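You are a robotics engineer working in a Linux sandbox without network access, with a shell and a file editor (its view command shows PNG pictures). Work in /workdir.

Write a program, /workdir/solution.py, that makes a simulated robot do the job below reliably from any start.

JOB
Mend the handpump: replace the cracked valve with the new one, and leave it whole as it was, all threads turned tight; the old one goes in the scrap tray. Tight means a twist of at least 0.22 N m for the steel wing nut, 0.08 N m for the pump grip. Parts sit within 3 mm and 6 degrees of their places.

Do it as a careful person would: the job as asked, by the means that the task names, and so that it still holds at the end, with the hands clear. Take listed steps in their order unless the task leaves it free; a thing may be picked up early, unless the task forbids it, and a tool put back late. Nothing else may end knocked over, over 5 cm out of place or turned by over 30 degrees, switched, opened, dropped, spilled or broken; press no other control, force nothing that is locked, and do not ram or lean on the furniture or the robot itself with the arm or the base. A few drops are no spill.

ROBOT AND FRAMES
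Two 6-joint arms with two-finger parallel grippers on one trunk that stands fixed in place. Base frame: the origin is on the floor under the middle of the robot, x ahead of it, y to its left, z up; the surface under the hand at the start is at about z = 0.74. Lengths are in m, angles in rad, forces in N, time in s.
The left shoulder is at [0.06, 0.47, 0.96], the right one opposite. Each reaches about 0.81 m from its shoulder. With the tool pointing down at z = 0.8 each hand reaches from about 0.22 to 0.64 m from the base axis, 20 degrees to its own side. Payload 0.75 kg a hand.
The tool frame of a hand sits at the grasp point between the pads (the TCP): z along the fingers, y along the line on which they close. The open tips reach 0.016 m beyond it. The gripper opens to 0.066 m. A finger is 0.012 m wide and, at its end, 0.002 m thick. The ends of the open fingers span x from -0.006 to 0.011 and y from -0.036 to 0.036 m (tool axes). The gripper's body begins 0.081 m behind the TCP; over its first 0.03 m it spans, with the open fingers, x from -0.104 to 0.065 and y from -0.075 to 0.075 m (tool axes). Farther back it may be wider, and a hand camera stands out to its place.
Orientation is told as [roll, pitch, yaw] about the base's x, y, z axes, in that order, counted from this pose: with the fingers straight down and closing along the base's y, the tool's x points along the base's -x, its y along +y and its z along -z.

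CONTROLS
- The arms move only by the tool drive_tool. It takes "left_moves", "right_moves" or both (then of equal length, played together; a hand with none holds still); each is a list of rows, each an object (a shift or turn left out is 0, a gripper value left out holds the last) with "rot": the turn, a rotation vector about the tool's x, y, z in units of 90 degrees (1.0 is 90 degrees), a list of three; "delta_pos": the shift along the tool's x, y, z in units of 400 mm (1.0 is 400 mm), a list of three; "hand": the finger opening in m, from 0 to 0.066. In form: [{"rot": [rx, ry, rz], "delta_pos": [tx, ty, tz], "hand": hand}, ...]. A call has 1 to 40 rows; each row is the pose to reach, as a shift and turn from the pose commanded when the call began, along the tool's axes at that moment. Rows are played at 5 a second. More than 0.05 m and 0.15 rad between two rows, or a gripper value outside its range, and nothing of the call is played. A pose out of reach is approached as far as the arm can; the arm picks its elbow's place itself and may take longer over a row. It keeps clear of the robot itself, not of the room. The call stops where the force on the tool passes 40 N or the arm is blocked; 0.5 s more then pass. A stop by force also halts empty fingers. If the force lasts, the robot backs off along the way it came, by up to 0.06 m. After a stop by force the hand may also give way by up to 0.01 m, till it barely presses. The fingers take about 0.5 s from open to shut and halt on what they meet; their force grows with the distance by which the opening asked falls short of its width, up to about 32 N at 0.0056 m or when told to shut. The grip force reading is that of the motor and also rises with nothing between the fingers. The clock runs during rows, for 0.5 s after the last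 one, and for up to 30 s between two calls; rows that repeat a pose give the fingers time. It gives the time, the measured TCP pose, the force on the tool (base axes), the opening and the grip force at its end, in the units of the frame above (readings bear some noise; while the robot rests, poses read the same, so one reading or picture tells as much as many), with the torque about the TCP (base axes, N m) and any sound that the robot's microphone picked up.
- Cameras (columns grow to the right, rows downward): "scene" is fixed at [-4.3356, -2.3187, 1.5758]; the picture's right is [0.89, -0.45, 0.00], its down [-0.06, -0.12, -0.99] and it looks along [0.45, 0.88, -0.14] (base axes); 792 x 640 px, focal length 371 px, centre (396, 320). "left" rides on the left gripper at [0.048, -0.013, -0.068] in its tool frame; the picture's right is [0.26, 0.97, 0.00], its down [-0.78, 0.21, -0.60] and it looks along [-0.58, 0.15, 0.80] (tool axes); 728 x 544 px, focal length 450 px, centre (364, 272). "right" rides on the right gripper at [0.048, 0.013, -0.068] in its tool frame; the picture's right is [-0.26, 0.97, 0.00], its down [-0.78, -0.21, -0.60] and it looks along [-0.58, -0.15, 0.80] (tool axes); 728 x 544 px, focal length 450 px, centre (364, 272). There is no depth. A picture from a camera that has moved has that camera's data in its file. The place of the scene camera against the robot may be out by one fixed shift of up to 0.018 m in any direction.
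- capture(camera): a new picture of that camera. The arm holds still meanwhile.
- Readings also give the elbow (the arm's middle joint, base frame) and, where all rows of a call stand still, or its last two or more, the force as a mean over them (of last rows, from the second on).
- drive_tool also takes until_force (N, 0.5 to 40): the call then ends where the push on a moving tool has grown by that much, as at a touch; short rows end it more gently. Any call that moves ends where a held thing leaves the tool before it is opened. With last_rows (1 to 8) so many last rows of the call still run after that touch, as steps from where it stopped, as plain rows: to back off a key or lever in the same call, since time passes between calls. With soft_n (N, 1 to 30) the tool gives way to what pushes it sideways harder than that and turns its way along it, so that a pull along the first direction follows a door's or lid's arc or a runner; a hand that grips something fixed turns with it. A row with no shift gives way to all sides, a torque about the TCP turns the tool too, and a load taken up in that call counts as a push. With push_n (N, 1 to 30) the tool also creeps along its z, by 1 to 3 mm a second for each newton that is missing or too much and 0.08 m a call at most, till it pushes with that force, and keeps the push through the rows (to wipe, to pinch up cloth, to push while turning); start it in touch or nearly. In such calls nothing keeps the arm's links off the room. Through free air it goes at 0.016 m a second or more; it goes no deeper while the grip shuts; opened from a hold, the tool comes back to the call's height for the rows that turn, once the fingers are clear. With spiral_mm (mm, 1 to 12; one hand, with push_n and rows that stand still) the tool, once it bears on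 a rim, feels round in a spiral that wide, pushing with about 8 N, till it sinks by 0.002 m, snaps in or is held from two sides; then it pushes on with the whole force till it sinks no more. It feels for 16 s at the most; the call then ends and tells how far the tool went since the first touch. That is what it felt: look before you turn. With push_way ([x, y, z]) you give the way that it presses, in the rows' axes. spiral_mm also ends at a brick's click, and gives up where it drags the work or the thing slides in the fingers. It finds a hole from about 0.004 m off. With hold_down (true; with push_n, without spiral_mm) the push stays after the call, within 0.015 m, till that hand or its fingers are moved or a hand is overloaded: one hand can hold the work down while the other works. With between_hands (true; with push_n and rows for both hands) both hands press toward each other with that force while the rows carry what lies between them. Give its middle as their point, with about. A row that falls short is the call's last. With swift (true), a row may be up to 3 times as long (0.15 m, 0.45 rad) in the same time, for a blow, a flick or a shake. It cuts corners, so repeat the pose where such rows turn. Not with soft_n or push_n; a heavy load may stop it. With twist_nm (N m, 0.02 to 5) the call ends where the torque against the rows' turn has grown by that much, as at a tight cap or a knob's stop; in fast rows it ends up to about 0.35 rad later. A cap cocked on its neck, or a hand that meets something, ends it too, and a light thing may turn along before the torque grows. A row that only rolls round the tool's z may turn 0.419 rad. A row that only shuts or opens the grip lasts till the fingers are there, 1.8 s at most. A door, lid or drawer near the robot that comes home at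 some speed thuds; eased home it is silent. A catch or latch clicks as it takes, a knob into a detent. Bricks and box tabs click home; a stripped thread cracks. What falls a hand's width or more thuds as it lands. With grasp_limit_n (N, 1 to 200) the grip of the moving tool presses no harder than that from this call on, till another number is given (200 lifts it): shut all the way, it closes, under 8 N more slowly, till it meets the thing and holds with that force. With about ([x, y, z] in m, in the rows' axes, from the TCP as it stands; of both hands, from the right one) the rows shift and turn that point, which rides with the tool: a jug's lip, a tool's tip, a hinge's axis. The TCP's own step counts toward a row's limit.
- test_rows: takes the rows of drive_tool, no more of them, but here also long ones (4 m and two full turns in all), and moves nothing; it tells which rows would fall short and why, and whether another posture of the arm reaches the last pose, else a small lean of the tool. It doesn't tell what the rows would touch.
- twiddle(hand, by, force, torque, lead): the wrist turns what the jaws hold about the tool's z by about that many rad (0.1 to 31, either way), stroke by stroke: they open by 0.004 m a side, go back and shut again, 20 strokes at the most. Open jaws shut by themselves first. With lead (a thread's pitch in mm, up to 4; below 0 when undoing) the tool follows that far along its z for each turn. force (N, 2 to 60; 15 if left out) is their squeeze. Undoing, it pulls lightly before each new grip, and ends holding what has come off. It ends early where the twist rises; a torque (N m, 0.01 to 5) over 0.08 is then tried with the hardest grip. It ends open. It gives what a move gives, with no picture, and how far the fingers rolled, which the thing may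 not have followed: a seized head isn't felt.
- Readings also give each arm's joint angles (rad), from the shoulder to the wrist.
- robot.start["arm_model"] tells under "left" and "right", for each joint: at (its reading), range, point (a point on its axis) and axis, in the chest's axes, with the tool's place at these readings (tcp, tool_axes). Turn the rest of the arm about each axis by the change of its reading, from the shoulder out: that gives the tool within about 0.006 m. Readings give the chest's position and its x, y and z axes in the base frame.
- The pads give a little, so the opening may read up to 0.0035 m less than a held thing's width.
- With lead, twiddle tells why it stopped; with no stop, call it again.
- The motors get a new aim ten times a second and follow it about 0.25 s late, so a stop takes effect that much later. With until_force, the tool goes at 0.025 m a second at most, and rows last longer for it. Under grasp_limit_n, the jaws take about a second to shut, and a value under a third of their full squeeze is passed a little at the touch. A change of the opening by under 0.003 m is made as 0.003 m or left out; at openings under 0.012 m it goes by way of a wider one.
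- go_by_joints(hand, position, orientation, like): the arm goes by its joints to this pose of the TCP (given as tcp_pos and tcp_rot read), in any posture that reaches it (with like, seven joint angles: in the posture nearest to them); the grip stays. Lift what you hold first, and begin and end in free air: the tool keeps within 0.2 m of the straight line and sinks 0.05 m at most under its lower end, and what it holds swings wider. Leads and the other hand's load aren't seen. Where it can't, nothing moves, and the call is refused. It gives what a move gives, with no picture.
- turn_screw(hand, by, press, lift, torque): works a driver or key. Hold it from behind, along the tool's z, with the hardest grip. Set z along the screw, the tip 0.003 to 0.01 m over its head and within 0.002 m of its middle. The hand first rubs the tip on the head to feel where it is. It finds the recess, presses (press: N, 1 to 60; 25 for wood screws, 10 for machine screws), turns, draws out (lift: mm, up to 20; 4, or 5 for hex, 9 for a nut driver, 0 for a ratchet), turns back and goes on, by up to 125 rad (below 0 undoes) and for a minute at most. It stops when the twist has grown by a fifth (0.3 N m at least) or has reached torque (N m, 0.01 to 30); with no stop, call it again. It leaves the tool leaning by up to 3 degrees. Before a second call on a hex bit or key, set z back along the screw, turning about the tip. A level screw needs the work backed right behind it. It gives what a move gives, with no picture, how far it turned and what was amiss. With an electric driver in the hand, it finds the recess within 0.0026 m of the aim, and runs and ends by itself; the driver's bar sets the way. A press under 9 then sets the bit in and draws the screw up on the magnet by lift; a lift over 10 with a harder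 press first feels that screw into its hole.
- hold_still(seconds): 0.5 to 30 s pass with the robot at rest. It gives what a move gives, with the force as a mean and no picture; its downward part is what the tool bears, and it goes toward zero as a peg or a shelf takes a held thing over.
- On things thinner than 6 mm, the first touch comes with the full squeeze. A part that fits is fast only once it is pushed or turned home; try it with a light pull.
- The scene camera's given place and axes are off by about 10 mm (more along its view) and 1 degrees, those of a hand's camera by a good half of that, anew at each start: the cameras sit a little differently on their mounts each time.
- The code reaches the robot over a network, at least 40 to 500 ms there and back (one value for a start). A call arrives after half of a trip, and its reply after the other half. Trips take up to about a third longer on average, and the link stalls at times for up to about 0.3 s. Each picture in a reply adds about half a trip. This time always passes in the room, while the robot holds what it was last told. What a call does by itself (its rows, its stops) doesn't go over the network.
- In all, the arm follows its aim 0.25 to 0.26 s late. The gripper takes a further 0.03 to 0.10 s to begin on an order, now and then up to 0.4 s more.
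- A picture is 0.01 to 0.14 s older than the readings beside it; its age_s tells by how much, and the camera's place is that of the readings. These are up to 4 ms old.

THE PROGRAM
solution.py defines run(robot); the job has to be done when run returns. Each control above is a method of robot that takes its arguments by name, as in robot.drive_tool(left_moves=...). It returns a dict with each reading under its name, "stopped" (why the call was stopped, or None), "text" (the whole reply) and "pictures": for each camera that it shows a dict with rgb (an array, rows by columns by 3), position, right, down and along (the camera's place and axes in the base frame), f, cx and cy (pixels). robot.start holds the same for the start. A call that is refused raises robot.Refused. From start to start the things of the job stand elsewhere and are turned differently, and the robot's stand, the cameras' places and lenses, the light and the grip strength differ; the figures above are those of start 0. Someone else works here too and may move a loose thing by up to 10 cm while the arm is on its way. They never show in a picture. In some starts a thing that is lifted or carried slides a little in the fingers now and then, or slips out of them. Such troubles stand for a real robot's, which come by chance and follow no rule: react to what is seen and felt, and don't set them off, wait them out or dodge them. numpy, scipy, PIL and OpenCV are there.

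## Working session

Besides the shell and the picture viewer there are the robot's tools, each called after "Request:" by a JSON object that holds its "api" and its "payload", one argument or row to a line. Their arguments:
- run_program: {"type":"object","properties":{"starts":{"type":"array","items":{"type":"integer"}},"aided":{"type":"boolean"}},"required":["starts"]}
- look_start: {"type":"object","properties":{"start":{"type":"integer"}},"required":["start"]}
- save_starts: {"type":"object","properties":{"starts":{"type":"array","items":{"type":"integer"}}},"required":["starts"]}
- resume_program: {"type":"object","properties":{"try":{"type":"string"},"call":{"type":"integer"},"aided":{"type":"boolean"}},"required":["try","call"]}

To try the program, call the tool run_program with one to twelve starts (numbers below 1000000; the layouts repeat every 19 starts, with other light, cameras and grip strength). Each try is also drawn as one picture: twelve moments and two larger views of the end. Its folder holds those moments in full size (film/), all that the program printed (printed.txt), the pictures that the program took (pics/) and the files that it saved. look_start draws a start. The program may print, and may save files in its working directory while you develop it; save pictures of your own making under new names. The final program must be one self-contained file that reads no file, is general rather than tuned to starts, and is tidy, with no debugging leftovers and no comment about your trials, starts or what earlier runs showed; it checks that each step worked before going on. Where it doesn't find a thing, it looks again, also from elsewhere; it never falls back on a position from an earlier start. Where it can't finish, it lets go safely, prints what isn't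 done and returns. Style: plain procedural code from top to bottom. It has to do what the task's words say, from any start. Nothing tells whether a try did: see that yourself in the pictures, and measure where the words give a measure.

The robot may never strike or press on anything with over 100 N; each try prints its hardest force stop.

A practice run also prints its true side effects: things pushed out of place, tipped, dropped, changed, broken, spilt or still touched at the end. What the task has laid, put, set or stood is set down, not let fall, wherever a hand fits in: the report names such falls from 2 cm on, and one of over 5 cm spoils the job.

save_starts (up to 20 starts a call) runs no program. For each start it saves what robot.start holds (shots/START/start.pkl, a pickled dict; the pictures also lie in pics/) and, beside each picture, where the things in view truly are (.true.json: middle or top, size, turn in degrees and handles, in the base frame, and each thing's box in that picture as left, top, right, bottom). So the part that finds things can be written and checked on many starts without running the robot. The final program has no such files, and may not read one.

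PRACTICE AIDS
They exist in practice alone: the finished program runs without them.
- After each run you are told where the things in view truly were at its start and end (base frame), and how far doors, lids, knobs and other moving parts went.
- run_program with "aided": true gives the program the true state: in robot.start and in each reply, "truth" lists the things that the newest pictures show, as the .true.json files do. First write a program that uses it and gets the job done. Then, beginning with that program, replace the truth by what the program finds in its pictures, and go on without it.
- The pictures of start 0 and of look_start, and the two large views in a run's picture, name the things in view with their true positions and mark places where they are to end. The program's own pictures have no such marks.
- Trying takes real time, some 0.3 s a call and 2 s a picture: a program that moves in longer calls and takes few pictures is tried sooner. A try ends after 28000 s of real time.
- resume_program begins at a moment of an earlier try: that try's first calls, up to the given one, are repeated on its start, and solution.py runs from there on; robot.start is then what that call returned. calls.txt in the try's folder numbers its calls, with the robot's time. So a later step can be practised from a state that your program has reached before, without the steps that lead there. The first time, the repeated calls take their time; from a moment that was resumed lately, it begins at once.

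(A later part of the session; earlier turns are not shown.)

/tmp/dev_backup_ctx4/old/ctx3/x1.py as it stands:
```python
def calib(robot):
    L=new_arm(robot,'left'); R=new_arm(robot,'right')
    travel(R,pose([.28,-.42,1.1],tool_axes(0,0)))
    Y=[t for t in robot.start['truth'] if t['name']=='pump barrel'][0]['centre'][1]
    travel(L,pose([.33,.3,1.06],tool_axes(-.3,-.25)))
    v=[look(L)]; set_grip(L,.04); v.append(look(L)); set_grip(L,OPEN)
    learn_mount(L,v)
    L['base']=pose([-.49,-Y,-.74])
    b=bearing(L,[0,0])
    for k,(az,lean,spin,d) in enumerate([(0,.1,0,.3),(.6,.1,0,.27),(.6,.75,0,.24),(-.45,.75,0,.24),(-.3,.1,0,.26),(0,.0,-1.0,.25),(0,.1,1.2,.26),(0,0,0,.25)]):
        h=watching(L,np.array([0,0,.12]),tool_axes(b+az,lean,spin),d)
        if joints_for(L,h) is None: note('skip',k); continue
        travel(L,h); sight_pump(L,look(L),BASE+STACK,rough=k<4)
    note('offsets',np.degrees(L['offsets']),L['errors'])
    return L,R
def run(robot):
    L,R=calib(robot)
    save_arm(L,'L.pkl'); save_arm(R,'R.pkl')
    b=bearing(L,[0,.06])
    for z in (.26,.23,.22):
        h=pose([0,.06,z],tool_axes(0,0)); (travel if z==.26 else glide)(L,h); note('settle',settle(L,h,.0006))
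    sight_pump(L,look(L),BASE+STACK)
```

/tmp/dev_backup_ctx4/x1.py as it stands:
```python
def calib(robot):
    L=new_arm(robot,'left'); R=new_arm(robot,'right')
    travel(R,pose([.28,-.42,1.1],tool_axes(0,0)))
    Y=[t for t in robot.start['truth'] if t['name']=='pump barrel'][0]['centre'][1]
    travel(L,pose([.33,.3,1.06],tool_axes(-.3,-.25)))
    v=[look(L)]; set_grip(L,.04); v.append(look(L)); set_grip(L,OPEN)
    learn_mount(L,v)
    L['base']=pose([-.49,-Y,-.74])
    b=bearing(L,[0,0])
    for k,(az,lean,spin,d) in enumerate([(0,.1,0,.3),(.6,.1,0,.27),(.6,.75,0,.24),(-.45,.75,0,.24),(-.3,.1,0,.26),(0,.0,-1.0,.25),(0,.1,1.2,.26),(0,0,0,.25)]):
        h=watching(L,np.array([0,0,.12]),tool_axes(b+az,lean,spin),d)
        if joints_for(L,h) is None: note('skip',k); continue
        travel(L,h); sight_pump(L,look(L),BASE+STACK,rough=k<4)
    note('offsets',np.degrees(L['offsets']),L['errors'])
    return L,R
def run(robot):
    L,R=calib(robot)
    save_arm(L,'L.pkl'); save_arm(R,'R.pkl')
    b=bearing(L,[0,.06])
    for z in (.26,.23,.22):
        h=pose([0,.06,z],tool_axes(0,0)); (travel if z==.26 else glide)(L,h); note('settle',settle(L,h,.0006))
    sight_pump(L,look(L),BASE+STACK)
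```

```bash
cd /workdir; grep "PROBE\|TRUTH steel" runs/036_start2/log.txt | cut -c1-260 | head -150
```

```text
      TRUTH steel wing nut [0.49, 0.26, 0.913] yaw -90.0 tilt 0 [0.902, 0.923]
      TRUTH steel wing nut [0.49, 0.14, 0.913] yaw -90.0 tilt 0 [0.902, 0.923]
      TRUTH steel wing nut [0.49, 0.26, 0.913] yaw -90.0 tilt 0 [0.902, 0.923]
      TRUTH steel wing nut [0.49, 0.14, 0.913] yaw -90.0 tilt 0 [0.902, 0.923]
      TRUTH steel wing nut [0.49, 0.26, 0.913] yaw -90.0 tilt 0 [0.902, 0.923]
      TRUTH steel wing nut [0.49, 0.26, 0.913] yaw -90.0 tilt 0 [0.902, 0.923]
      TRUTH steel wing nut [0.49, 0.14, 0.913] yaw -90.0 tilt 0 [0.902, 0.923]
      TRUTH steel wing nut [0.49, 0.26, 0.913] yaw -90.0 tilt 0 [0.902, 0.923]
      TRUTH steel wing nut [0.49, 0.14, 0.913] yaw -90.0 tilt 0 [0.902, 0.923]
      TRUTH steel wing nut [0.49, 0.26, 0.913] yaw -90.0 tilt 0 [0.902, 0.923]
      TRUTH steel wing nut [0.49, 0.14, 0.913] yaw -90.0 tilt 0 [0.902, 0.923]
      TRUTH steel wing nut [0.49, 0.26, 0.913] yaw -90.0 tilt 0 [0.902, 0.923]
      TRUTH steel wing nut [0.49, 0.14, 0.913] yaw -90.0 tilt 0 [0.902, 0.923]
      TRUTH steel wing nut [0.49, 0.26, 0.913] yaw -90.0 tilt 0 [0.902, 0.923]
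      TRUTH steel wing nut [0.49, 0.14, 0.913] yaw -90.0 tilt 0 [0.902, 0.923]
      TRUTH steel wing nut [0.49, 0.26, 0.913] yaw -90.0 tilt 0 [0.902, 0.923]
      TRUTH steel wing nut [0.49, 0.14, 0.913] yaw -90.0 tilt 0 [0.902, 0.923]
      TRUTH steel wing nut [0.49, 0.26, 0.913] yaw -90.0 tilt 0 [0.902, 0.923]
      TRUTH steel wing nut [0.49, 0.14, 0.913] yaw -90.0 tilt 0 [0.902, 0.923]
      TRUTH steel wing nut [0.49, 0.26, 0.913] yaw -90.0 tilt 0 [0.902, 0.923]
      TRUTH steel wing nut [0.49, 0.14, 0.913] yaw -90.0 tilt 0 [0.902, 0.923]
      TRUTH steel wing nut [0.49, 0.26, 0.913] yaw -90.0 tilt 0 [0.902, 0.923]
PROBE left nut 1 0.0 3:0.13 5:0.12 6:0.12 8:0.11 11:0.08 12:0.13 14:0.09 16:0.10 18:0.10 21:0.06 23:0.09 25:0.03 27:0.06 29:0.09 31:0.07 33:0.01 35:0.03 37:0.09 39:0.04 41:0.05 43:0.06 45:0.08 47:0.07 49:0.07 51:0.08 53:0.11 55:0.08 57:0.09 59:0.06
      TRUTH steel wing nut [0.49, 0.26, 0.913] yaw -31.0 tilt 0 [0.902, 0.924]
      TRUTH steel wing nut [0.49, 0.14, 0.913] yaw -90.0 tilt 0 [0.902, 0.923]
PROBE right nut 1 0.0 2:0.06 4:0.06 6:0.08 8:0.06 11:0.04 13:0.10 15:0.06 17:0.06 18:0.10 20:0.08 23:0.10 25:0.02 27:0.03 29:0.04 30:0.07 33:0.13 35:0.07 37:0.04 38:0.05 40:0.08 42:0.07 44:0.14 47:0.05 49:0.09 51:0.08 53:0.10 55:0.07 57:0.10 59:0.11
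      TRUTH steel wing nut [0.49, 0.14, 0.913] yaw -31.0 tilt 0 [0.902, 0.924]
      TRUTH steel wing nut [0.49, 0.14, 0.913] yaw -31.0 tilt 0 [0.902, 0.924]
      TRUTH steel wing nut [0.49, 0.14, 0.914] yaw -159.0 tilt 0 [0.903, 0.924]
      TRUTH steel wing nut [0.49, 0.26, 0.913] yaw -31.0 tilt 0 [0.902, 0.924]
      TRUTH steel wing nut [0.49, 0.26, 0.914] yaw -160.0 tilt 0 [0.903, 0.924]
      TRUTH steel wing nut [0.49, 0.14, 0.914] yaw -159.0 tilt 0 [0.903, 0.924]
PROBE right nut -1 -137.0 
      TRUTH steel wing nut [0.49, 0.14, 0.913] yaw 57.0 tilt 0 [0.902, 0.924]
PROBE right nut -1 -137.0 
      TRUTH steel wing nut [0.49, 0.14, 0.913] yaw -80.0 tilt 0 [0.902, 0.924]
PROBE right nut -1 -119.0 -1:0.24 -3:0.28 -5:0.37 -7:0.33 -9:0.36 -11:0.40 -13:0.39 -15:0.47 -17:0.50 -19:0.47 -21:0.50 -23:0.54 -25:0.55 -27:0.62 -28:0.59 -31:0.63 -33:0.63 -35:0.74 -37:0.76 -39:0.73 -40:0.78 -42:0.79 -44:0.81 -46:0.84 -48:0.88 -50:0.91 -52:0
      TRUTH steel wing nut [0.49, 0.14, 0.912] yaw 108.0 tilt 0 [0.901, 0.923]
      TRUTH steel wing nut [0.49, 0.26, 0.914] yaw -160.0 tilt 0 [0.903, 0.925]
PROBE left nut -1 -2.0 -1:0.23 -3:0.25 -5:0.24 -7:0.26 -10:0.22 -11:0.29 -13:0.28 -15:0.26 -18:0.24 -19:0.24 -21:0.26 -24:0.26 -25:0.26 -27:0.28 -29:0.26 -31:0.31 -33:0.25 -35:0.32 -37:0.34 -39:0.35 -41:0.38 -43:0.36 -46:0.34 -47:0.35 -49:0.35 -51:0.35 -53:0.3
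      TRUTH steel wing nut [0.49, 0.26, 0.913] yaw 46.0 tilt 0 [0.902, 0.924]
PROBE left nut -1 -1.0 -1:0.39 -3:0.53 -5:0.58 -7:0.64 -9:0.60 -11:0.60 -13:0.62 -15:0.62 -17:0.66 -19:0.66 -21:0.63 -22:0.71 -25:0.65 -27:0.64 -29:0.69 -31:0.69 -33:0.67 -35:0.67 -37:0.69 -39:0.73 -41:0.70 -43:0.72 -45:0.71 -47:0.72 -49:0.73 -51:0.72 -53:0.72
      TRUTH steel wing nut [0.49, 0.26, 0.913] yaw -90.0 tilt 0 [0.902, 0.924]
```

```bash
cd /workdir/dev; cat x1.py; wc -l p*.py dev_hooks.py
```

```text
def probe(arm, name, way, limit, most):
    axes = fork_axes(arm, name); check_nut(arm, name, axes)
    total = 0
    while total < most:
        thing = arm["things"][name]
        t = stroke(arm, name, axes, way * 2.4, 0.06, twist_nm=0.1) if way < 0 else stroke(arm, name, axes, 0.001)
        total += abs(t)
        start = arm["joints"][5]; out = []; tw = 0
        if way > 0 or abs(t) < 2.2:
            while tw < limit and abs(arm["aim"][5]) < ROLL_LIMIT + 0.1 and total + abs(arm["joints"][5] - start) < most:
                if not send(arm, [rolled(arm["aim"], arm["aim"][5] + way * 0.035)] * 2): break
                tw = twist_of(arm); out.append(f"{np.degrees(arm['joints'][5]-start):.0f}:{tw:.2f}")
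        thing["at"] = thing["at"] @ spun(arm["joints"][5] - start); total += abs(arm["joints"][5] - start) + 0.05
        note("PROBE", name, way, np.degrees(t).round(), " ".join(out))
        check_nut(arm, name, axes)
        if tw >= limit: break

def run(robot):
    spy(robot); arm = set_up(robot); right = arm["other"]
    make_way(right); learn_camera(arm); find_pump(arm); learn_arm(arm, LEFT_TOUR); right["base"] = arm["base"]
    L, R = NUTS
    def loosen(name, a):
        axes = fork_axes(arm, name); check_nut(arm, name, axes); spin_nut(arm, name, axes, a); check_nut(arm, name, axes)
    if inverse(arm["base"])[1, 3] > 0.25:
        probe(arm, R, -1, 1.0, 2); probe(arm, L, -1, 1.0, 2)
        probe(arm, R, 1, 3.0, 1.5); probe(arm, L, 1, 3.0, 1.5)
        loosen(R, 4); loosen(L, 4)
        probe(arm, L, -1, 1.0, 12); probe(arm, R, -1, 1.5, 12)
    else:
        probe(arm, L, 1, 3.0, 1.0); probe(arm, R, 1, 3.0, 1.0)
        loosen(R, 4); loosen(L, 4)
        probe(arm, R, -1, 1.0, 12); probe(arm, L, -1, 1.5, 12)
     7 p00_head.py
    66 p10_math.py
   173 p20_solids.py
   102 p25_parts.py
   192 p30_fit.py
   236 p40_arm.py
   192 p45_paths.py
   216 p50_calib.py
   134 p60_things.py
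   189 p65_carry.py
   166 p70_nuts.py
   262 p72_stack.py
   212 p75_job.py
    45 pump1.py
    13 pump2.py
    47 pump3.py
    54 dev_hooks.py
  2306 total
```

```bash
cd /workdir; grep "PROBE" runs/036_start2/log.txt | cut -c1-1200; echo; grep -A2 "PROBE" runs/036_start4/log.txt | cut -c1-1200 | grep -v "^--"
```

```text
PROBE left nut 1 0.0 3:0.13 5:0.12 6:0.12 8:0.11 11:0.08 12:0.13 14:0.09 16:0.10 18:0.10 21:0.06 23:0.09 25:0.03 27:0.06 29:0.09 31:0.07 33:0.01 35:0.03 37:0.09 39:0.04 41:0.05 43:0.06 45:0.08 47:0.07 49:0.07 51:0.08 53:0.11 55:0.08 57:0.09 59:0.06
PROBE right nut 1 0.0 2:0.06 4:0.06 6:0.08 8:0.06 11:0.04 13:0.10 15:0.06 17:0.06 18:0.10 20:0.08 23:0.10 25:0.02 27:0.03 29:0.04 30:0.07 33:0.13 35:0.07 37:0.04 38:0.05 40:0.08 42:0.07 44:0.14 47:0.05 49:0.09 51:0.08 53:0.10 55:0.07 57:0.10 59:0.11
PROBE right nut -1 -137.0 
PROBE right nut -1 -137.0 
PROBE right nut -1 -119.0 -1:0.24 -3:0.28 -5:0.37 -7:0.33 -9:0.36 -11:0.40 -13:0.39 -15:0.47 -17:0.50 -19:0.47 -21:0.50 -23:0.54 -25:0.55 -27:0.62 -28:0.59 -31:0.63 -33:0.63 -35:0.74 -37:0.76 -39:0.73 -40:0.78 -42:0.79 -44:0.81 -46:0.84 -48:0.88 -50:0.91 -52:0.92 -54:0.95 -56:0.94 -58:0.96 -60:1.00 -62:1.06
PROBE left nut -1 -2.0 -1:0.23 -3:0.25 -5:0.24 -7:0.26 -10:0.22 -11:0.29 -13:0.28 -15:0.26 -18:0.24 -19:0.24 -21:0.26 -24:0.26 -25:0.26 -27:0.28 -29:0.26 -31:0.31 -33:0.25 -35:0.32 -37:0.34 -39:0.35 -41:0.38 -43:0.36 -46:0.34 -47:0.35 -49:0.35 -51:0.35 -53:0.34 -55:0.40 -58:0.33 -59:0.39 -61:0.35 -63:0.39 -66:0.36 -67:0.41 -69:0.39 -71:0.40 -73:0.38 -75:0.35 -77:0.39 -80:0.42 -81:0.40 -84:0.35 -85:0.39 -87:0.46 -89:0.44 -92:0.41 -93:0.39 -96:0.42 -97:0.45 -99:0.43 -101:0.47 -104:0.43 -105:0.46 -108:0.46 -109:0.48 -112:0.46 -113:0.49 -116:0.44 -117:0.52 -119:0.48 -122:0.51 -124:0.50 -126:0.51 -128:0.53 -129:0.52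 -132:0.50 -134:0.50 -136:0.51 -138:0.48 -140:0.27 -142:0.48 -144:0.52 -146:0.53 -148:0.54 -150:0.50 -152:0.58 -153:0.54 -156:0.51 -158:0.56
PROBE left nut -1 -1.0 -1:0.39 -3:0.53 -5:0.58 -7:0.64 -9:0.60 -11:0.60 -13:0.62 -15:0.62 -17:0.66 -19:0.66 -21:0.63 -22:0.71 -25:0.65 -27:0.64 -29:0.69 -31:0.69 -33:0.67 -35:0.67 -37:0.69 -39:0.73 -41:0.70 -43:0.72 -45:0.71 -47:0.72 -49:0.73 -51:0.72 -53:0.72 -55:0.74 -57:0.63 -59:0.76 -60:0.79 -62:0.77 -64:0.77 -66:0.79 -68:0.80 -71:0.77 -73:0.77 -74:0.81 -77:0.84 -79:0.85 -81:0.85 -82:0.91 -84:0.87 -87:0.91 -88:0.91 -90:0.87 -93:0.88 -94:0.91 -96:0.95 -98:0.95 -101:0.94 -103:0.96 -104:1.00 -107:0.99 -108:1.05 -111:1.00 -112:0.99 -114:1.03 -116:1.06 -118:1.09 -120:1.05 -122:1.06 -124:1.10 -126:1.14 -128:1.05 -130:1.10 -132:1.16 -134:1.16 -136:1.15 -138:1.13 -140:1.17 -141:1.79

PROBE right nut -1 -24.0 -1:0.22 -3:0.26 -5:0.28 -7:0.21 -9:0.27 -11:0.28 -13:0.31 -15:0.32 -17:0.38 -19:0.39 -21:0.41 -23:0.42 -25:0.42 -27:0.49 -29:0.52 -31:0.56 -33:0.56 -35:0.57 -37:0.61 -39:0.63 -41:0.70 -43:0.71 -45:0.77 -47:0.83 -49:0.86 -51:0.89 -52:0.90 -55:0.99 -56:1.06
   . l t=103.9 n=3 p=[  0.34 -60.29 208.75] gap=28.1 F=[ 0.8  0.2 -2. ] T=[-0.06 -0.05 -0.03] lag=[ 0.24 -2.08 -0.56 -0.02 -0.23  0.26]  
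picture 13 left t=103.9
PROBE left nut -1 -2.0 -2:0.20 -3:0.42 -5:0.44 -7:0.47 -9:0.47 -11:0.52 -13:0.51 -15:0.51 -17:0.56 -19:0.60 -21:0.56 -23:0.60 -25:0.63 -27:0.64 -29:0.60 -31:0.64 -33:0.70 -35:0.74 -37:0.71 -39:0.76 -41:0.78 -43:0.77 -44:0.82 -46:0.86 -48:0.91 -50:0.90 -52:0.97 -54:1.00
   . l t=149.2 n=3 p=[ -1.35  59.27 206.59] gap=28.1 F=[ 1.1  0.5 -2. ] T=[-0.03 -0.04 -0.04] lag=[ 0.19 -1.68 -1.34 -0.2   0.36  0.73]  
picture 15 left t=149.2
PROBE right nut 1 0.0 2:0.34 3:0.86 4:1.17 6:1.12 9:1.04 10:0.96 12:0.96 15:0.94 17:0.86 19:0.82 21:0.72 23:0.79 25:0.77 27:0.73 29:0.66 31:0.64 33:0.60 35:0.59 37:0.58 39:0.57 42:0.53 44:0.52 45:0.49 48:0.47 50:0.44 52:0.43 54:0.39 56:0.40 58:0.37 60:0.30 62:0.30 64:0.30 66:0.30 69:0.28 70:0.26 73:0.23 75:0.25 76:0.24 78:0.24
   . l t=203.5 n=3 p=[ -0.27 -59.01 208.62] gap=27.6 F=[-0.1  0.5 -2.7] T=[ 0.   -0.07  0.06] lag=[ 0.35 -1.75 -1.12 -0.04  0.13 -0.58] stopped in row 3 (left hand): the held thing left the tool; the commanded pose is now the measured one ['stopped in row 3 (left hand): the held thing left the tool; the commanded pose is now the measured one']
   . l t=205.6 n=2 p=[  0.38 -60.19 208.82] gap=27.6 F=[-1.7  0.4 -0.3] T=[0.06 0.03 0.05] lag=[-0.01 -0.4  -1.1   0.11  0.3  -0.24]  
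PROBE right nut 1 0.0 2:0.23 4:0.25 6:0.25
   . l t=215.9 n=3 p=[  0.64 -58.22 207.85] gap=27.6 F=[ 1.8 -1.1 -1.7] T=[0.02 0.02 0.06] lag=[ 0.15 -1.98 -0.89  0.3  -0.02 -0.41]  
picture 18 left t=215.9
PROBE left nut 1 0.0 1:0.38 4:0.37 5:0.39 8:0.34 10:0.29 12:0.36 14:0.28 16:0.30 18:0.27 20:0.23 22:0.26 24:0.23 26:0.19 28:0.22 30:0.20 32:0.19 34:0.19 36:0.17 38:0.20 40:0.19 42:0.18 44:0.13 46:0.16 48:0.17 50:0.12 52:0.15 54:0.11 57:0.05 58:0.11 61:0.07 62:0.10 64:0.11 67:0.04 68:0.06
   . l t=265.5 n=3 p=[ -0.57  61.48 206.97] gap=27.6 F=[ 0.4 -0.8 -2. ] T=[ 0.01 -0.03  0.08] lag=[-0.23 -1.49 -1.56 -0.07  0.72 -0.43]  
picture 20 left t=265.5
PROBE left nut 1 0.0 2:0.06 5:0.07 6:0.04 8:0.06 10:0.07 12:0.09 14:0.06 16:0.09
   . l t=281.3 n=3 p=[  0.04  58.55 208.49] gap=27.6 F=[ 0.7 -0.5 -2.2] T=[-0.03 -0.02  0.09] lag=[ 0.17 -1.89 -0.65  0.09 -0.16 -0.85]  
picture 21 left t=281.3
PROBE left nut -1 -118.0 -2:0.06 -4:0.11 -6:0.11
   . l t=343.7 n=2 p=[ -0.28  61.08 209.27] gap=27.6 F=[-0.2  1.9 -2.5] T=[ 0.02 -0.06 -0.06] lag=[ 0.47 -1.64 -0.92  0.11 -0.06  0.46]  
picture 27 left t=343.7
PROBE left nut -1 -137.0 
   . l t=364.2 n=2 p=[  1.13  60.93 209.39] gap=27.6 F=[-0.1 -0.3 -1.8] T=[-0.04 -0.01 -0.05] lag=[-0.25 -1.9  -0.46  0.08 -0.28 -0.19]  
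picture 28 left t=364.2
PROBE left nut -1 -91.0 -2:0.23 -4:0.30 -5:0.28 -7:0.30 -9:0.29 -11:0.35 -13:0.37 -15:0.35 -17:0.41 -19:0.41 -21:0.45 -23:0.45 -25:0.46 -27:0.52 -29:0.57 -31:0.59 -32:0.59 -35:0.61 -37:0.65 -39:0.69 -41:0.72 -43:0.70 -45:0.75 -47:0.83 -48:0.80 -50:0.82 -52:0.91 -54:0.91 -56:0.84 -58:0.87 -60:0.84 -62:1.01
   . l t=418.0 n=3 p=[ -0.13  59.59 208.39] gap=27.6 F=[ 0.5 -0.2 -1.9] T=[ 0.    0.08 -0.02] lag=[-0.42 -1.69 -0.98  0.    0.17  0.65]  
picture 29 left t=418.0
PROBE right nut -1 -2.0 -1:0.08 -3:0.22 -5:0.23 -7:0.22 -9:0.20 -11:0.22 -13:0.23 -15:0.25 -17:0.23 -19:0.21 -21:0.29 -23:0.29 -25:0.31 -27:0.24 -29:0.26 -31:0.24 -33:0.29 -35:0.31 -37:0.32 -39:0.32 -41:0.31 -43:0.34 -45:0.28 -48:0.30 -49:0.31 -51:0.33 -53:0.34 -55:0.35 -57:0.31 -59:0.34 -61:0.40 -64:0.32 -65:0.35 -67:0.36 -69:0.41 -72:0.36 -73:0.38 -75:0.38 -77:0.43 -80:0.37 -81:0.40 -83:0.42 -85:0.41 -87:0.41 -89:0.48 -91:0.43 -93:0.39 -95:0.49 -98:0.43 -99:0.43 -101:0.45 -103:0.46 -105:0.45 -107:0.45
   . l t=495.6 n=2 p=[ -0.15 -59.08 209.03] gap=27.6 F=[ 0.   0.9 -1.2] T=[ 0.   -0.05 -0.05] lag=[ 0.39 -1.78 -1.16  0.02  0.22  0.54]  
picture 31 left t=495.6
PROBE right nut -1 -1.0 -1:0.33 -3:0.46 -5:0.46 -7:0.48 -9:0.44 -11:0.49 -13:0.48 -15:0.51 -17:0.50 -19:0.52 -21:0.51 -23:0.52 -25:0.51 -27:0.56 -29:0.53 -31:0.57 -33:0.59 -35:0.60 -37:0.55 -39:0.57 -41:0.63 -43:0.57 -45:0.65 -47:0.62 -49:0.56 -51:0.61 -53:0.58 -55:0.59 -57:0.62 -59:0.65 -61:0.65 -63:0.64 -65:0.66 -67:0.68 -69:0.71 -71:0.74 -73:0.69 -75:0.69 -77:0.71 -79:0.72 -81:0.71 -83:0.78 -85:0.74 -87:0.72 -89:0.78 -91:0.74 -93:0.79 -95:0.77 -97:0.76 -99:0.82 -101:0.78 -103:0.78 -104:0.90 -107:0.83 -109:0.80 -111:0.84 -113:0.86 -115:0.84 -117:0.83 -119:0.96 -121:0.96 -123:0.93 -125:0.93 -127:0.96 -129:0.98 -131:1.01 -133:0.97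 -134:1.01 -136:1.28 -137:1.80
   . l t=582.5 n=3 p=[ -0.07 -59.15 209.41] gap=27.6 F=[ 0.4  0.6 -1.5] T=[-0.07 -0.01  0.01] lag=[ 0.34 -1.74 -1.08 -0.04  0.14  0.61]  
picture 32 left t=582.5
```

```bash
cd /workdir/dev; cat p00_head.py p10_math.py p40_arm.py
```

```text
import heapq

import cv2
import numpy as np
from scipy.optimize import least_squares
from scipy.spatial.transform import Rotation

# ---------------------------------------------------------------- poses

UP = np.array([0.0, 0.0, 1.0])
FINGERS_DOWN = np.diag([-1.0, 1.0, -1.0])


def turn(vector):
    return cv2.Rodrigues(np.array(vector, float))[0]


def turn_vector(matrix):
    return Rotation.from_matrix(matrix).as_rotvec()


def pose(place=(0, 0, 0), axes=None):
    out = np.eye(4)
    out[:3, 3] = place
    if axes is not None:
        out[:3, :3] = axes
    return out


def inverse(frame):
    return pose(-frame[:3, :3].T @ frame[:3, 3], frame[:3, :3].T)


def apply(frame, points):
    return np.asarray(points, float) @ frame[:3, :3].T + frame[:3, 3]


def about(pivot, vector, shift=(0, 0, 0)):
    """The motion that turns round a pivot and then shifts."""
    axes = turn(vector)
    pivot = np.asarray(pivot, float)
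    return pose(pivot - axes @ pivot + shift, axes)


def unit(vector):
    vector = np.asarray(vector, float)
    return vector / np.maximum(np.linalg.norm(vector, axis=-1, keepdims=True), 1e-12)


def wrap(angle, period=2 * np.pi):
    return (angle + period / 2) % period - period / 2


def heading(vector):
    return np.arctan2(vector[1], vector[0])


def spun(angle, place=(0, 0, 0)):
    return pose(place, turn([0, 0, angle]))


def above(frame, height):
    return pose(height * UP) @ frame


def yaw_of(frame):
    return heading(frame[:3, 0])


def tilt_of(frame):
    return np.arccos(np.clip(frame[2, 2], -1, 1))


# ---------------------------------------------------------------- the arms
# Poses of the hands are in the pump's frame. Each arm keeps what turns its readings into such
# poses: the offsets of its joints, the place of its base and the place of its camera on the hand.

UPPER_ARM = np.array([0.05955, 0.0, 0.3])
FOREARM, HAND_LENGTH = 0.3, 0.2
WRIST_TO_TOOL = np.array([[0.0, 0, 1], [0, 1, 0], [-1, 0, 0]])
JOINT_LOW = np.array([-3.0, -1.7, 0.36, -2.95, -1.75, -2.95])
JOINT_HIGH = np.array([3.0, 1.17, 2.95, 2.95, 2.12, 2.95])
OPEN = 0.066
ABOVE_ALL = 0.25  # the height that a hand keeps till its arm has seen the pump


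class Trouble(Exception):
    """A step that could not be done."""


class Slipped(Trouble):
    """A thing is not where it should be, in the fingers or elsewhere; the step can be begun again."""


def given_camera(picture):
    before, _, after = np.linalg.svd(np.array([picture[key] for key in ("right", "down", "along")]).T)
    return pose(picture["position"], before @ after)


def new_arm(robot, side, things):
    left = 1 if side == "left" else -1
    arm = dict(robot=robot, side=side, shoulder=np.array([0.06, 0.47 * left, 0.96]),
               signs=np.array([-left, 1, 1, -left, 1, -left]), offsets=np.zeros(6), base=pose(-BENCH_HEIGHT * UP),
               things=things, sightings=[], barred=[], load=0.0, grip=OPEN, pressing=0, floor=ABOVE_ALL,
               base_doubt=[0.17, 0.1, 0.1] if left > 0 else [0.03, 0.01, 0.01], height_doubt=0.0005 if left > 0 else 0.003)
    read(arm, robot.start)
    arm["mount"] = arm["given_mount"] = inverse(chain(arm, arm["joints"])[0]) @ given_camera(robot.start["pictures"][side])
    anchor(arm)
    return arm


def chain(arm, joints):
    """The tool's pose for these joint angles, with a point on each joint's axis and its direction."""
    q = joints * arm["signs"]
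    upper = turn([0, 0, q[0]]) @ turn([0, q[1], 0])
    fore = upper @ turn([0, q[2] - np.pi / 2, 0]) @ turn([q[3], 0, 0])
    hand = fore @ turn([0, q[4], 0]) @ turn([q[5], 0, 0])
    elbow = arm["shoulder"] + upper @ UPPER_ARM
    wrist = elbow + FOREARM * fore[:, 0]
    points = np.array([arm["shoulder"], arm["shoulder"], elbow, wrist, wrist, wrist])
    axes = np.array([UP, upper[:, 1], upper[:, 1], fore[:, 0], fore[:, 1], hand[:, 0]]) * arm["signs"][:, None]
    return pose(wrist + HAND_LENGTH * hand[:, 0], hand @ WRIST_TO_TOOL), points, axes


def jacobian_of(arm, joints):
    tool, points, axes = chain(arm, joints)
    return np.vstack([np.cross(axes, tool[:3, 3] - points).T, axes.T])


def hand_at(arm, joints=None):
    """Where the hand truly is."""
    return arm["base"] @ chain(arm, (arm["joints"] if joints is None else joints) + arm["offsets"])[0]


def joints_for(arm, hand):
    """The joint readings that put the hand at this pose, or None if it is out of reach."""
    tool = inverse(arm["base"]) @ hand
    wrist = tool[:3, 3] - HAND_LENGTH * tool[:3, 2] - arm["shoulder"]
    reach, upper, bend = np.linalg.norm(wrist), np.linalg.norm(UPPER_ARM), np.arctan2(UPPER_ARM[0], UPPER_ARM[2])
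    if not 0.1 < reach < upper + FOREARM:
        return None
    lift = np.arccos(wrist[2] / reach) - np.arccos((upper ** 2 + reach ** 2 - FOREARM ** 2) / (2 * upper * reach)) - bend
    fold = np.pi - np.arccos((upper ** 2 + FOREARM ** 2 - reach ** 2) / (2 * upper * FOREARM)) + bend
    rest = (turn([0, 0, heading(wrist)]) @ turn([0, lift + fold - np.pi / 2, 0])).T @ tool[:3, :3] @ WRIST_TO_TOOL.T
    joints = np.array([heading(wrist), lift, fold, np.arctan2(rest[1, 0], -rest[2, 0]),
                       np.arccos(np.clip(rest[0, 0], -1, 1)), np.arctan2(rest[0, 1], rest[0, 2])])
    joints = joints * arm["signs"] - arm["offsets"]
    return joints if (joints > JOINT_LOW).all() and (joints < JOINT_HIGH).all() and joints[4] > 0.2 else None


def refined(arm, joints, tool, stiffness):
    """Joint angles near these that agree better with a reading of the tool's pose."""
    now = chain(arm, joints)[0]
    weights = np.array([4.0, 4, 4, 1, 1, 1])
    miss = weights * np.r_[(tool - now)[:3, 3], turn_vector(tool[:3, :3] @ now[:3, :3].T)]
    rates = weights[:, None] * jacobian_of(arm, joints)
    return joints + np.linalg.solve(rates.T @ rates + stiffness * np.eye(6), rates.T @ miss)


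def read(arm, reply):
    """Take in a reply."""
    side = arm["side"]
    axes = Rotation.from_euler("xyz", reply[side + "_tcp_rot"]).as_matrix() @ FINGERS_DOWN
    joints = np.delete(np.array(reply[side + "_joint angles"], float), 2)
    arm["joints"] = refined(arm, joints, pose(reply[side + "_tcp_pos"], axes), 1.0)
    arm["gap"] = reply[side + "_finger_gap"]
    arm["force"] = np.array(reply[side + "_ft_force"], float)
    arm["torque"] = np.array(reply[side + "_wrist_torque"], float)
    arm["reply"] = reply  #dev


def lag_of(arm, joints, way):
    """How far the command must lead the joints, against their weight and their friction."""
    tool, points, axes = chain(arm, joints)
    lever = lambda place: (np.cross(place - points, -UP) * axes).sum(1)
    weight = lever(points[3] + 0.08 * tool[:3, 2]) + arm["load"] * lever(tool[:3, 3])
    weight[1] += 0.4 * lever(points[2])[1]
    friction = np.array([0.3, 0.22 + 0.8 * abs(weight[1]), 0.38, 0.17, 0.12, 0.38])
    return np.radians(way * friction - np.array([0, 2.15, 1.9, 4.0, 4.5, 0]) * weight)


def anchor(arm):
    """Command the pose that the arm is in, so that the commanded pose is known."""
    arm["way"] = np.zeros(6)
    arm["aim"] = np.clip(arm["joints"] + lag_of(arm, arm["joints"], arm["way"]), JOINT_LOW - 0.05, JOINT_HIGH + 0.05)
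    tool = chain(arm, arm["aim"])[0]
    try:
        read(arm, arm["robot"].go_by_joints(
            hand=arm["side"], position=tool[:3, 3].tolist(), like=np.insert(arm["aim"], 2, 0.0).tolist(),
            orientation=Rotation.from_matrix(tool[:3, :3] @ FINGERS_DOWN).as_euler("xyz").tolist()))
    except arm["robot"].Refused:
        note("anchor refused")  #dev
        arm["aim"] = arm["joints"]


def send(arm, aims, grip=None, **options):
    """Play commanded joint angles as rows. Tells whether all of them were played."""
    arm["grip"] = arm["grip"] if grip is None else float(grip)
    steps = [arm["aim"]]
    for aim in aims:
        shift, angle = apart(chain(arm, steps[-1])[0], chain(arm, aim)[0])
        longest = 0.415 if np.array_equal(aim[:5], steps[-1][:5]) else 0.143
        steps += list(np.linspace(steps[-1], aim, 2 + int(max(shift / 0.046, angle / longest)))[1:])
    for first in range(1, len(steps), 40):
        start = inverse(chain(arm, arm["aim"])[0])
        rows = []
        for arm["aim"] in steps[first:first + 40]:
            step = start @ chain(arm, arm["aim"])[0]
            rows.append(dict(delta_pos=(step[:3, 3] / 0.4).tolist(),
                             rot=(turn_vector(step[:3, :3]) / (np.pi / 2)).tolist(), hand=arm["grip"]))
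        reply = arm["robot"].drive_tool(**{arm["side"] + "_moves": rows}, **options)
        read(arm, reply)
        trace(arm, len(rows))  #dev
        stopped = reply["stopped"] or "out of reach" in reply["text"]
        if stopped:
            anchor(arm)
        if held_by(arm) and arm["gap"] < arm["width"] - 0.004:
            count_as_let_go(arm)
            raise Slipped(f"the {arm['side']} hand has lost what it held")
        if stopped:
            return False
    return True


def follow(arm, path, lead=None, start=None):
    """The commands that take the joints along a path. No joint is turned back for a trifle."""
    aims, last = [], arm["joints"] if start is None else start
    for joints in path:
        change = joints - last
        moving = (change * arm["way"] > 0) | (np.abs(change) > 0.0012)
        arm["way"], last = np.where(moving, np.sign(change), arm["way"]), np.where(moving, joints, last)
        aims.append(last + lag_of(arm, last, arm["way"]) + (0 if lead is None else lead))
    return aims


def between(start, end, share):
    return pose(start[:3, 3] + share * (end[:3, 3] - start[:3, 3]),
                turn(share * turn_vector(end[:3, :3] @ start[:3, :3].T)) @ start[:3, :3])


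def apart(one, other):
    """The distance and the angle between two poses."""
    return np.linalg.norm(one[:3, 3] - other[:3, 3]), np.linalg.norm(turn_vector(one[:3, :3] @ other[:3, :3].T))


def reach_for(arm, hand):
    joints = joints_for(arm, hand)
    if joints is None:
        raise Trouble(f"the {arm['side']} arm cannot reach {np.round(hand[:3, 3], 3)}")
    return joints


def eased(count):
    share = np.arange(1, count + 1) / count
    return share - np.sin(2 * np.pi * share) / (4 * np.pi)


def line_to(arm, start, hand, step):
    """Joint angles along a straight line, about a step apart."""
    shift, angle = apart(start, hand)
    count = int(np.ceil(max(shift / step, angle / min(6 * step, 0.08)))) + 1
    return [reach_for(arm, between(start, hand, share)) for share in eased(count)]


def glide(arm, hand, step=0.01, lead=None, start=None):
    """Go in a straight line. Returns the lead that would have made the joints arrive exactly."""
    path = line_to(arm, hand_at(arm) if start is None else start, hand, step)
    if not send(arm, follow(arm, path, lead, None if start is None else reach_for(arm, start))):
        raise Trouble(f"the {arm['side']} hand was stopped on its way")
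    return np.clip(path[-1] - arm["joints"] + (0 if lead is None else lead), -0.02, 0.02)


def home_in(arm, hand, rise):
    """Come down exactly on a pose, each joint from one side only. Returns the lead with which to go on down."""
    goal, lead = reach_for(arm, hand), np.zeros(6)
    back = reach_for(arm, above(hand, rise)) - goal
    start = goal + np.where(back > 0, 1, -1) * np.maximum(np.abs(back), 0.007)
    for _ in range(5):
        aims = follow(arm, rows_between(arm, arm["joints"], start, 0.15) + [start], lead)
        arm["way"] = np.sign(goal - start)
        if not send(arm, aims + follow(arm, [start + share * (goal - start) for share in eased(5)], lead, start)):
            raise Trouble(f"the {arm['side']} hand was stopped on its way")
        miss = apply(hand_at(arm), TIPS) - apply(hand, TIPS)
        note("home in", miss * 1000, np.degrees(lead))  #dev
        if np.hypot(*miss[:2]) < 0.0005 and abs(miss[2]) < 0.001:
            break
        lead = np.clip(lead + goal - arm["joints"], -0.02, 0.02)
    return lead


def set_grip(arm, gap, rows=2, **options):
    return send(arm, [arm["aim"]] * rows, gap, **options)


def tool_axes(azimuth, lean, spin=0.0):
    """Fingers down, then leaning towards the azimuth; at no spin they close across that way."""
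    return turn([0, 0, azimuth]) @ turn([0, -lean, 0]) @ turn([0, 0, spin]) @ FINGERS_DOWN


def tips_at(place, axes):
    """The hand's pose that has the middle of the fingertips at a place."""
    return pose(np.asarray(place) - axes @ TIPS, axes)


def bearing(arm, place):
    """The azimuth from the arm's shoulder to a place."""
    return heading(np.asarray(place)[:2] - apply(arm["base"], arm["shoulder"])[:2])
```

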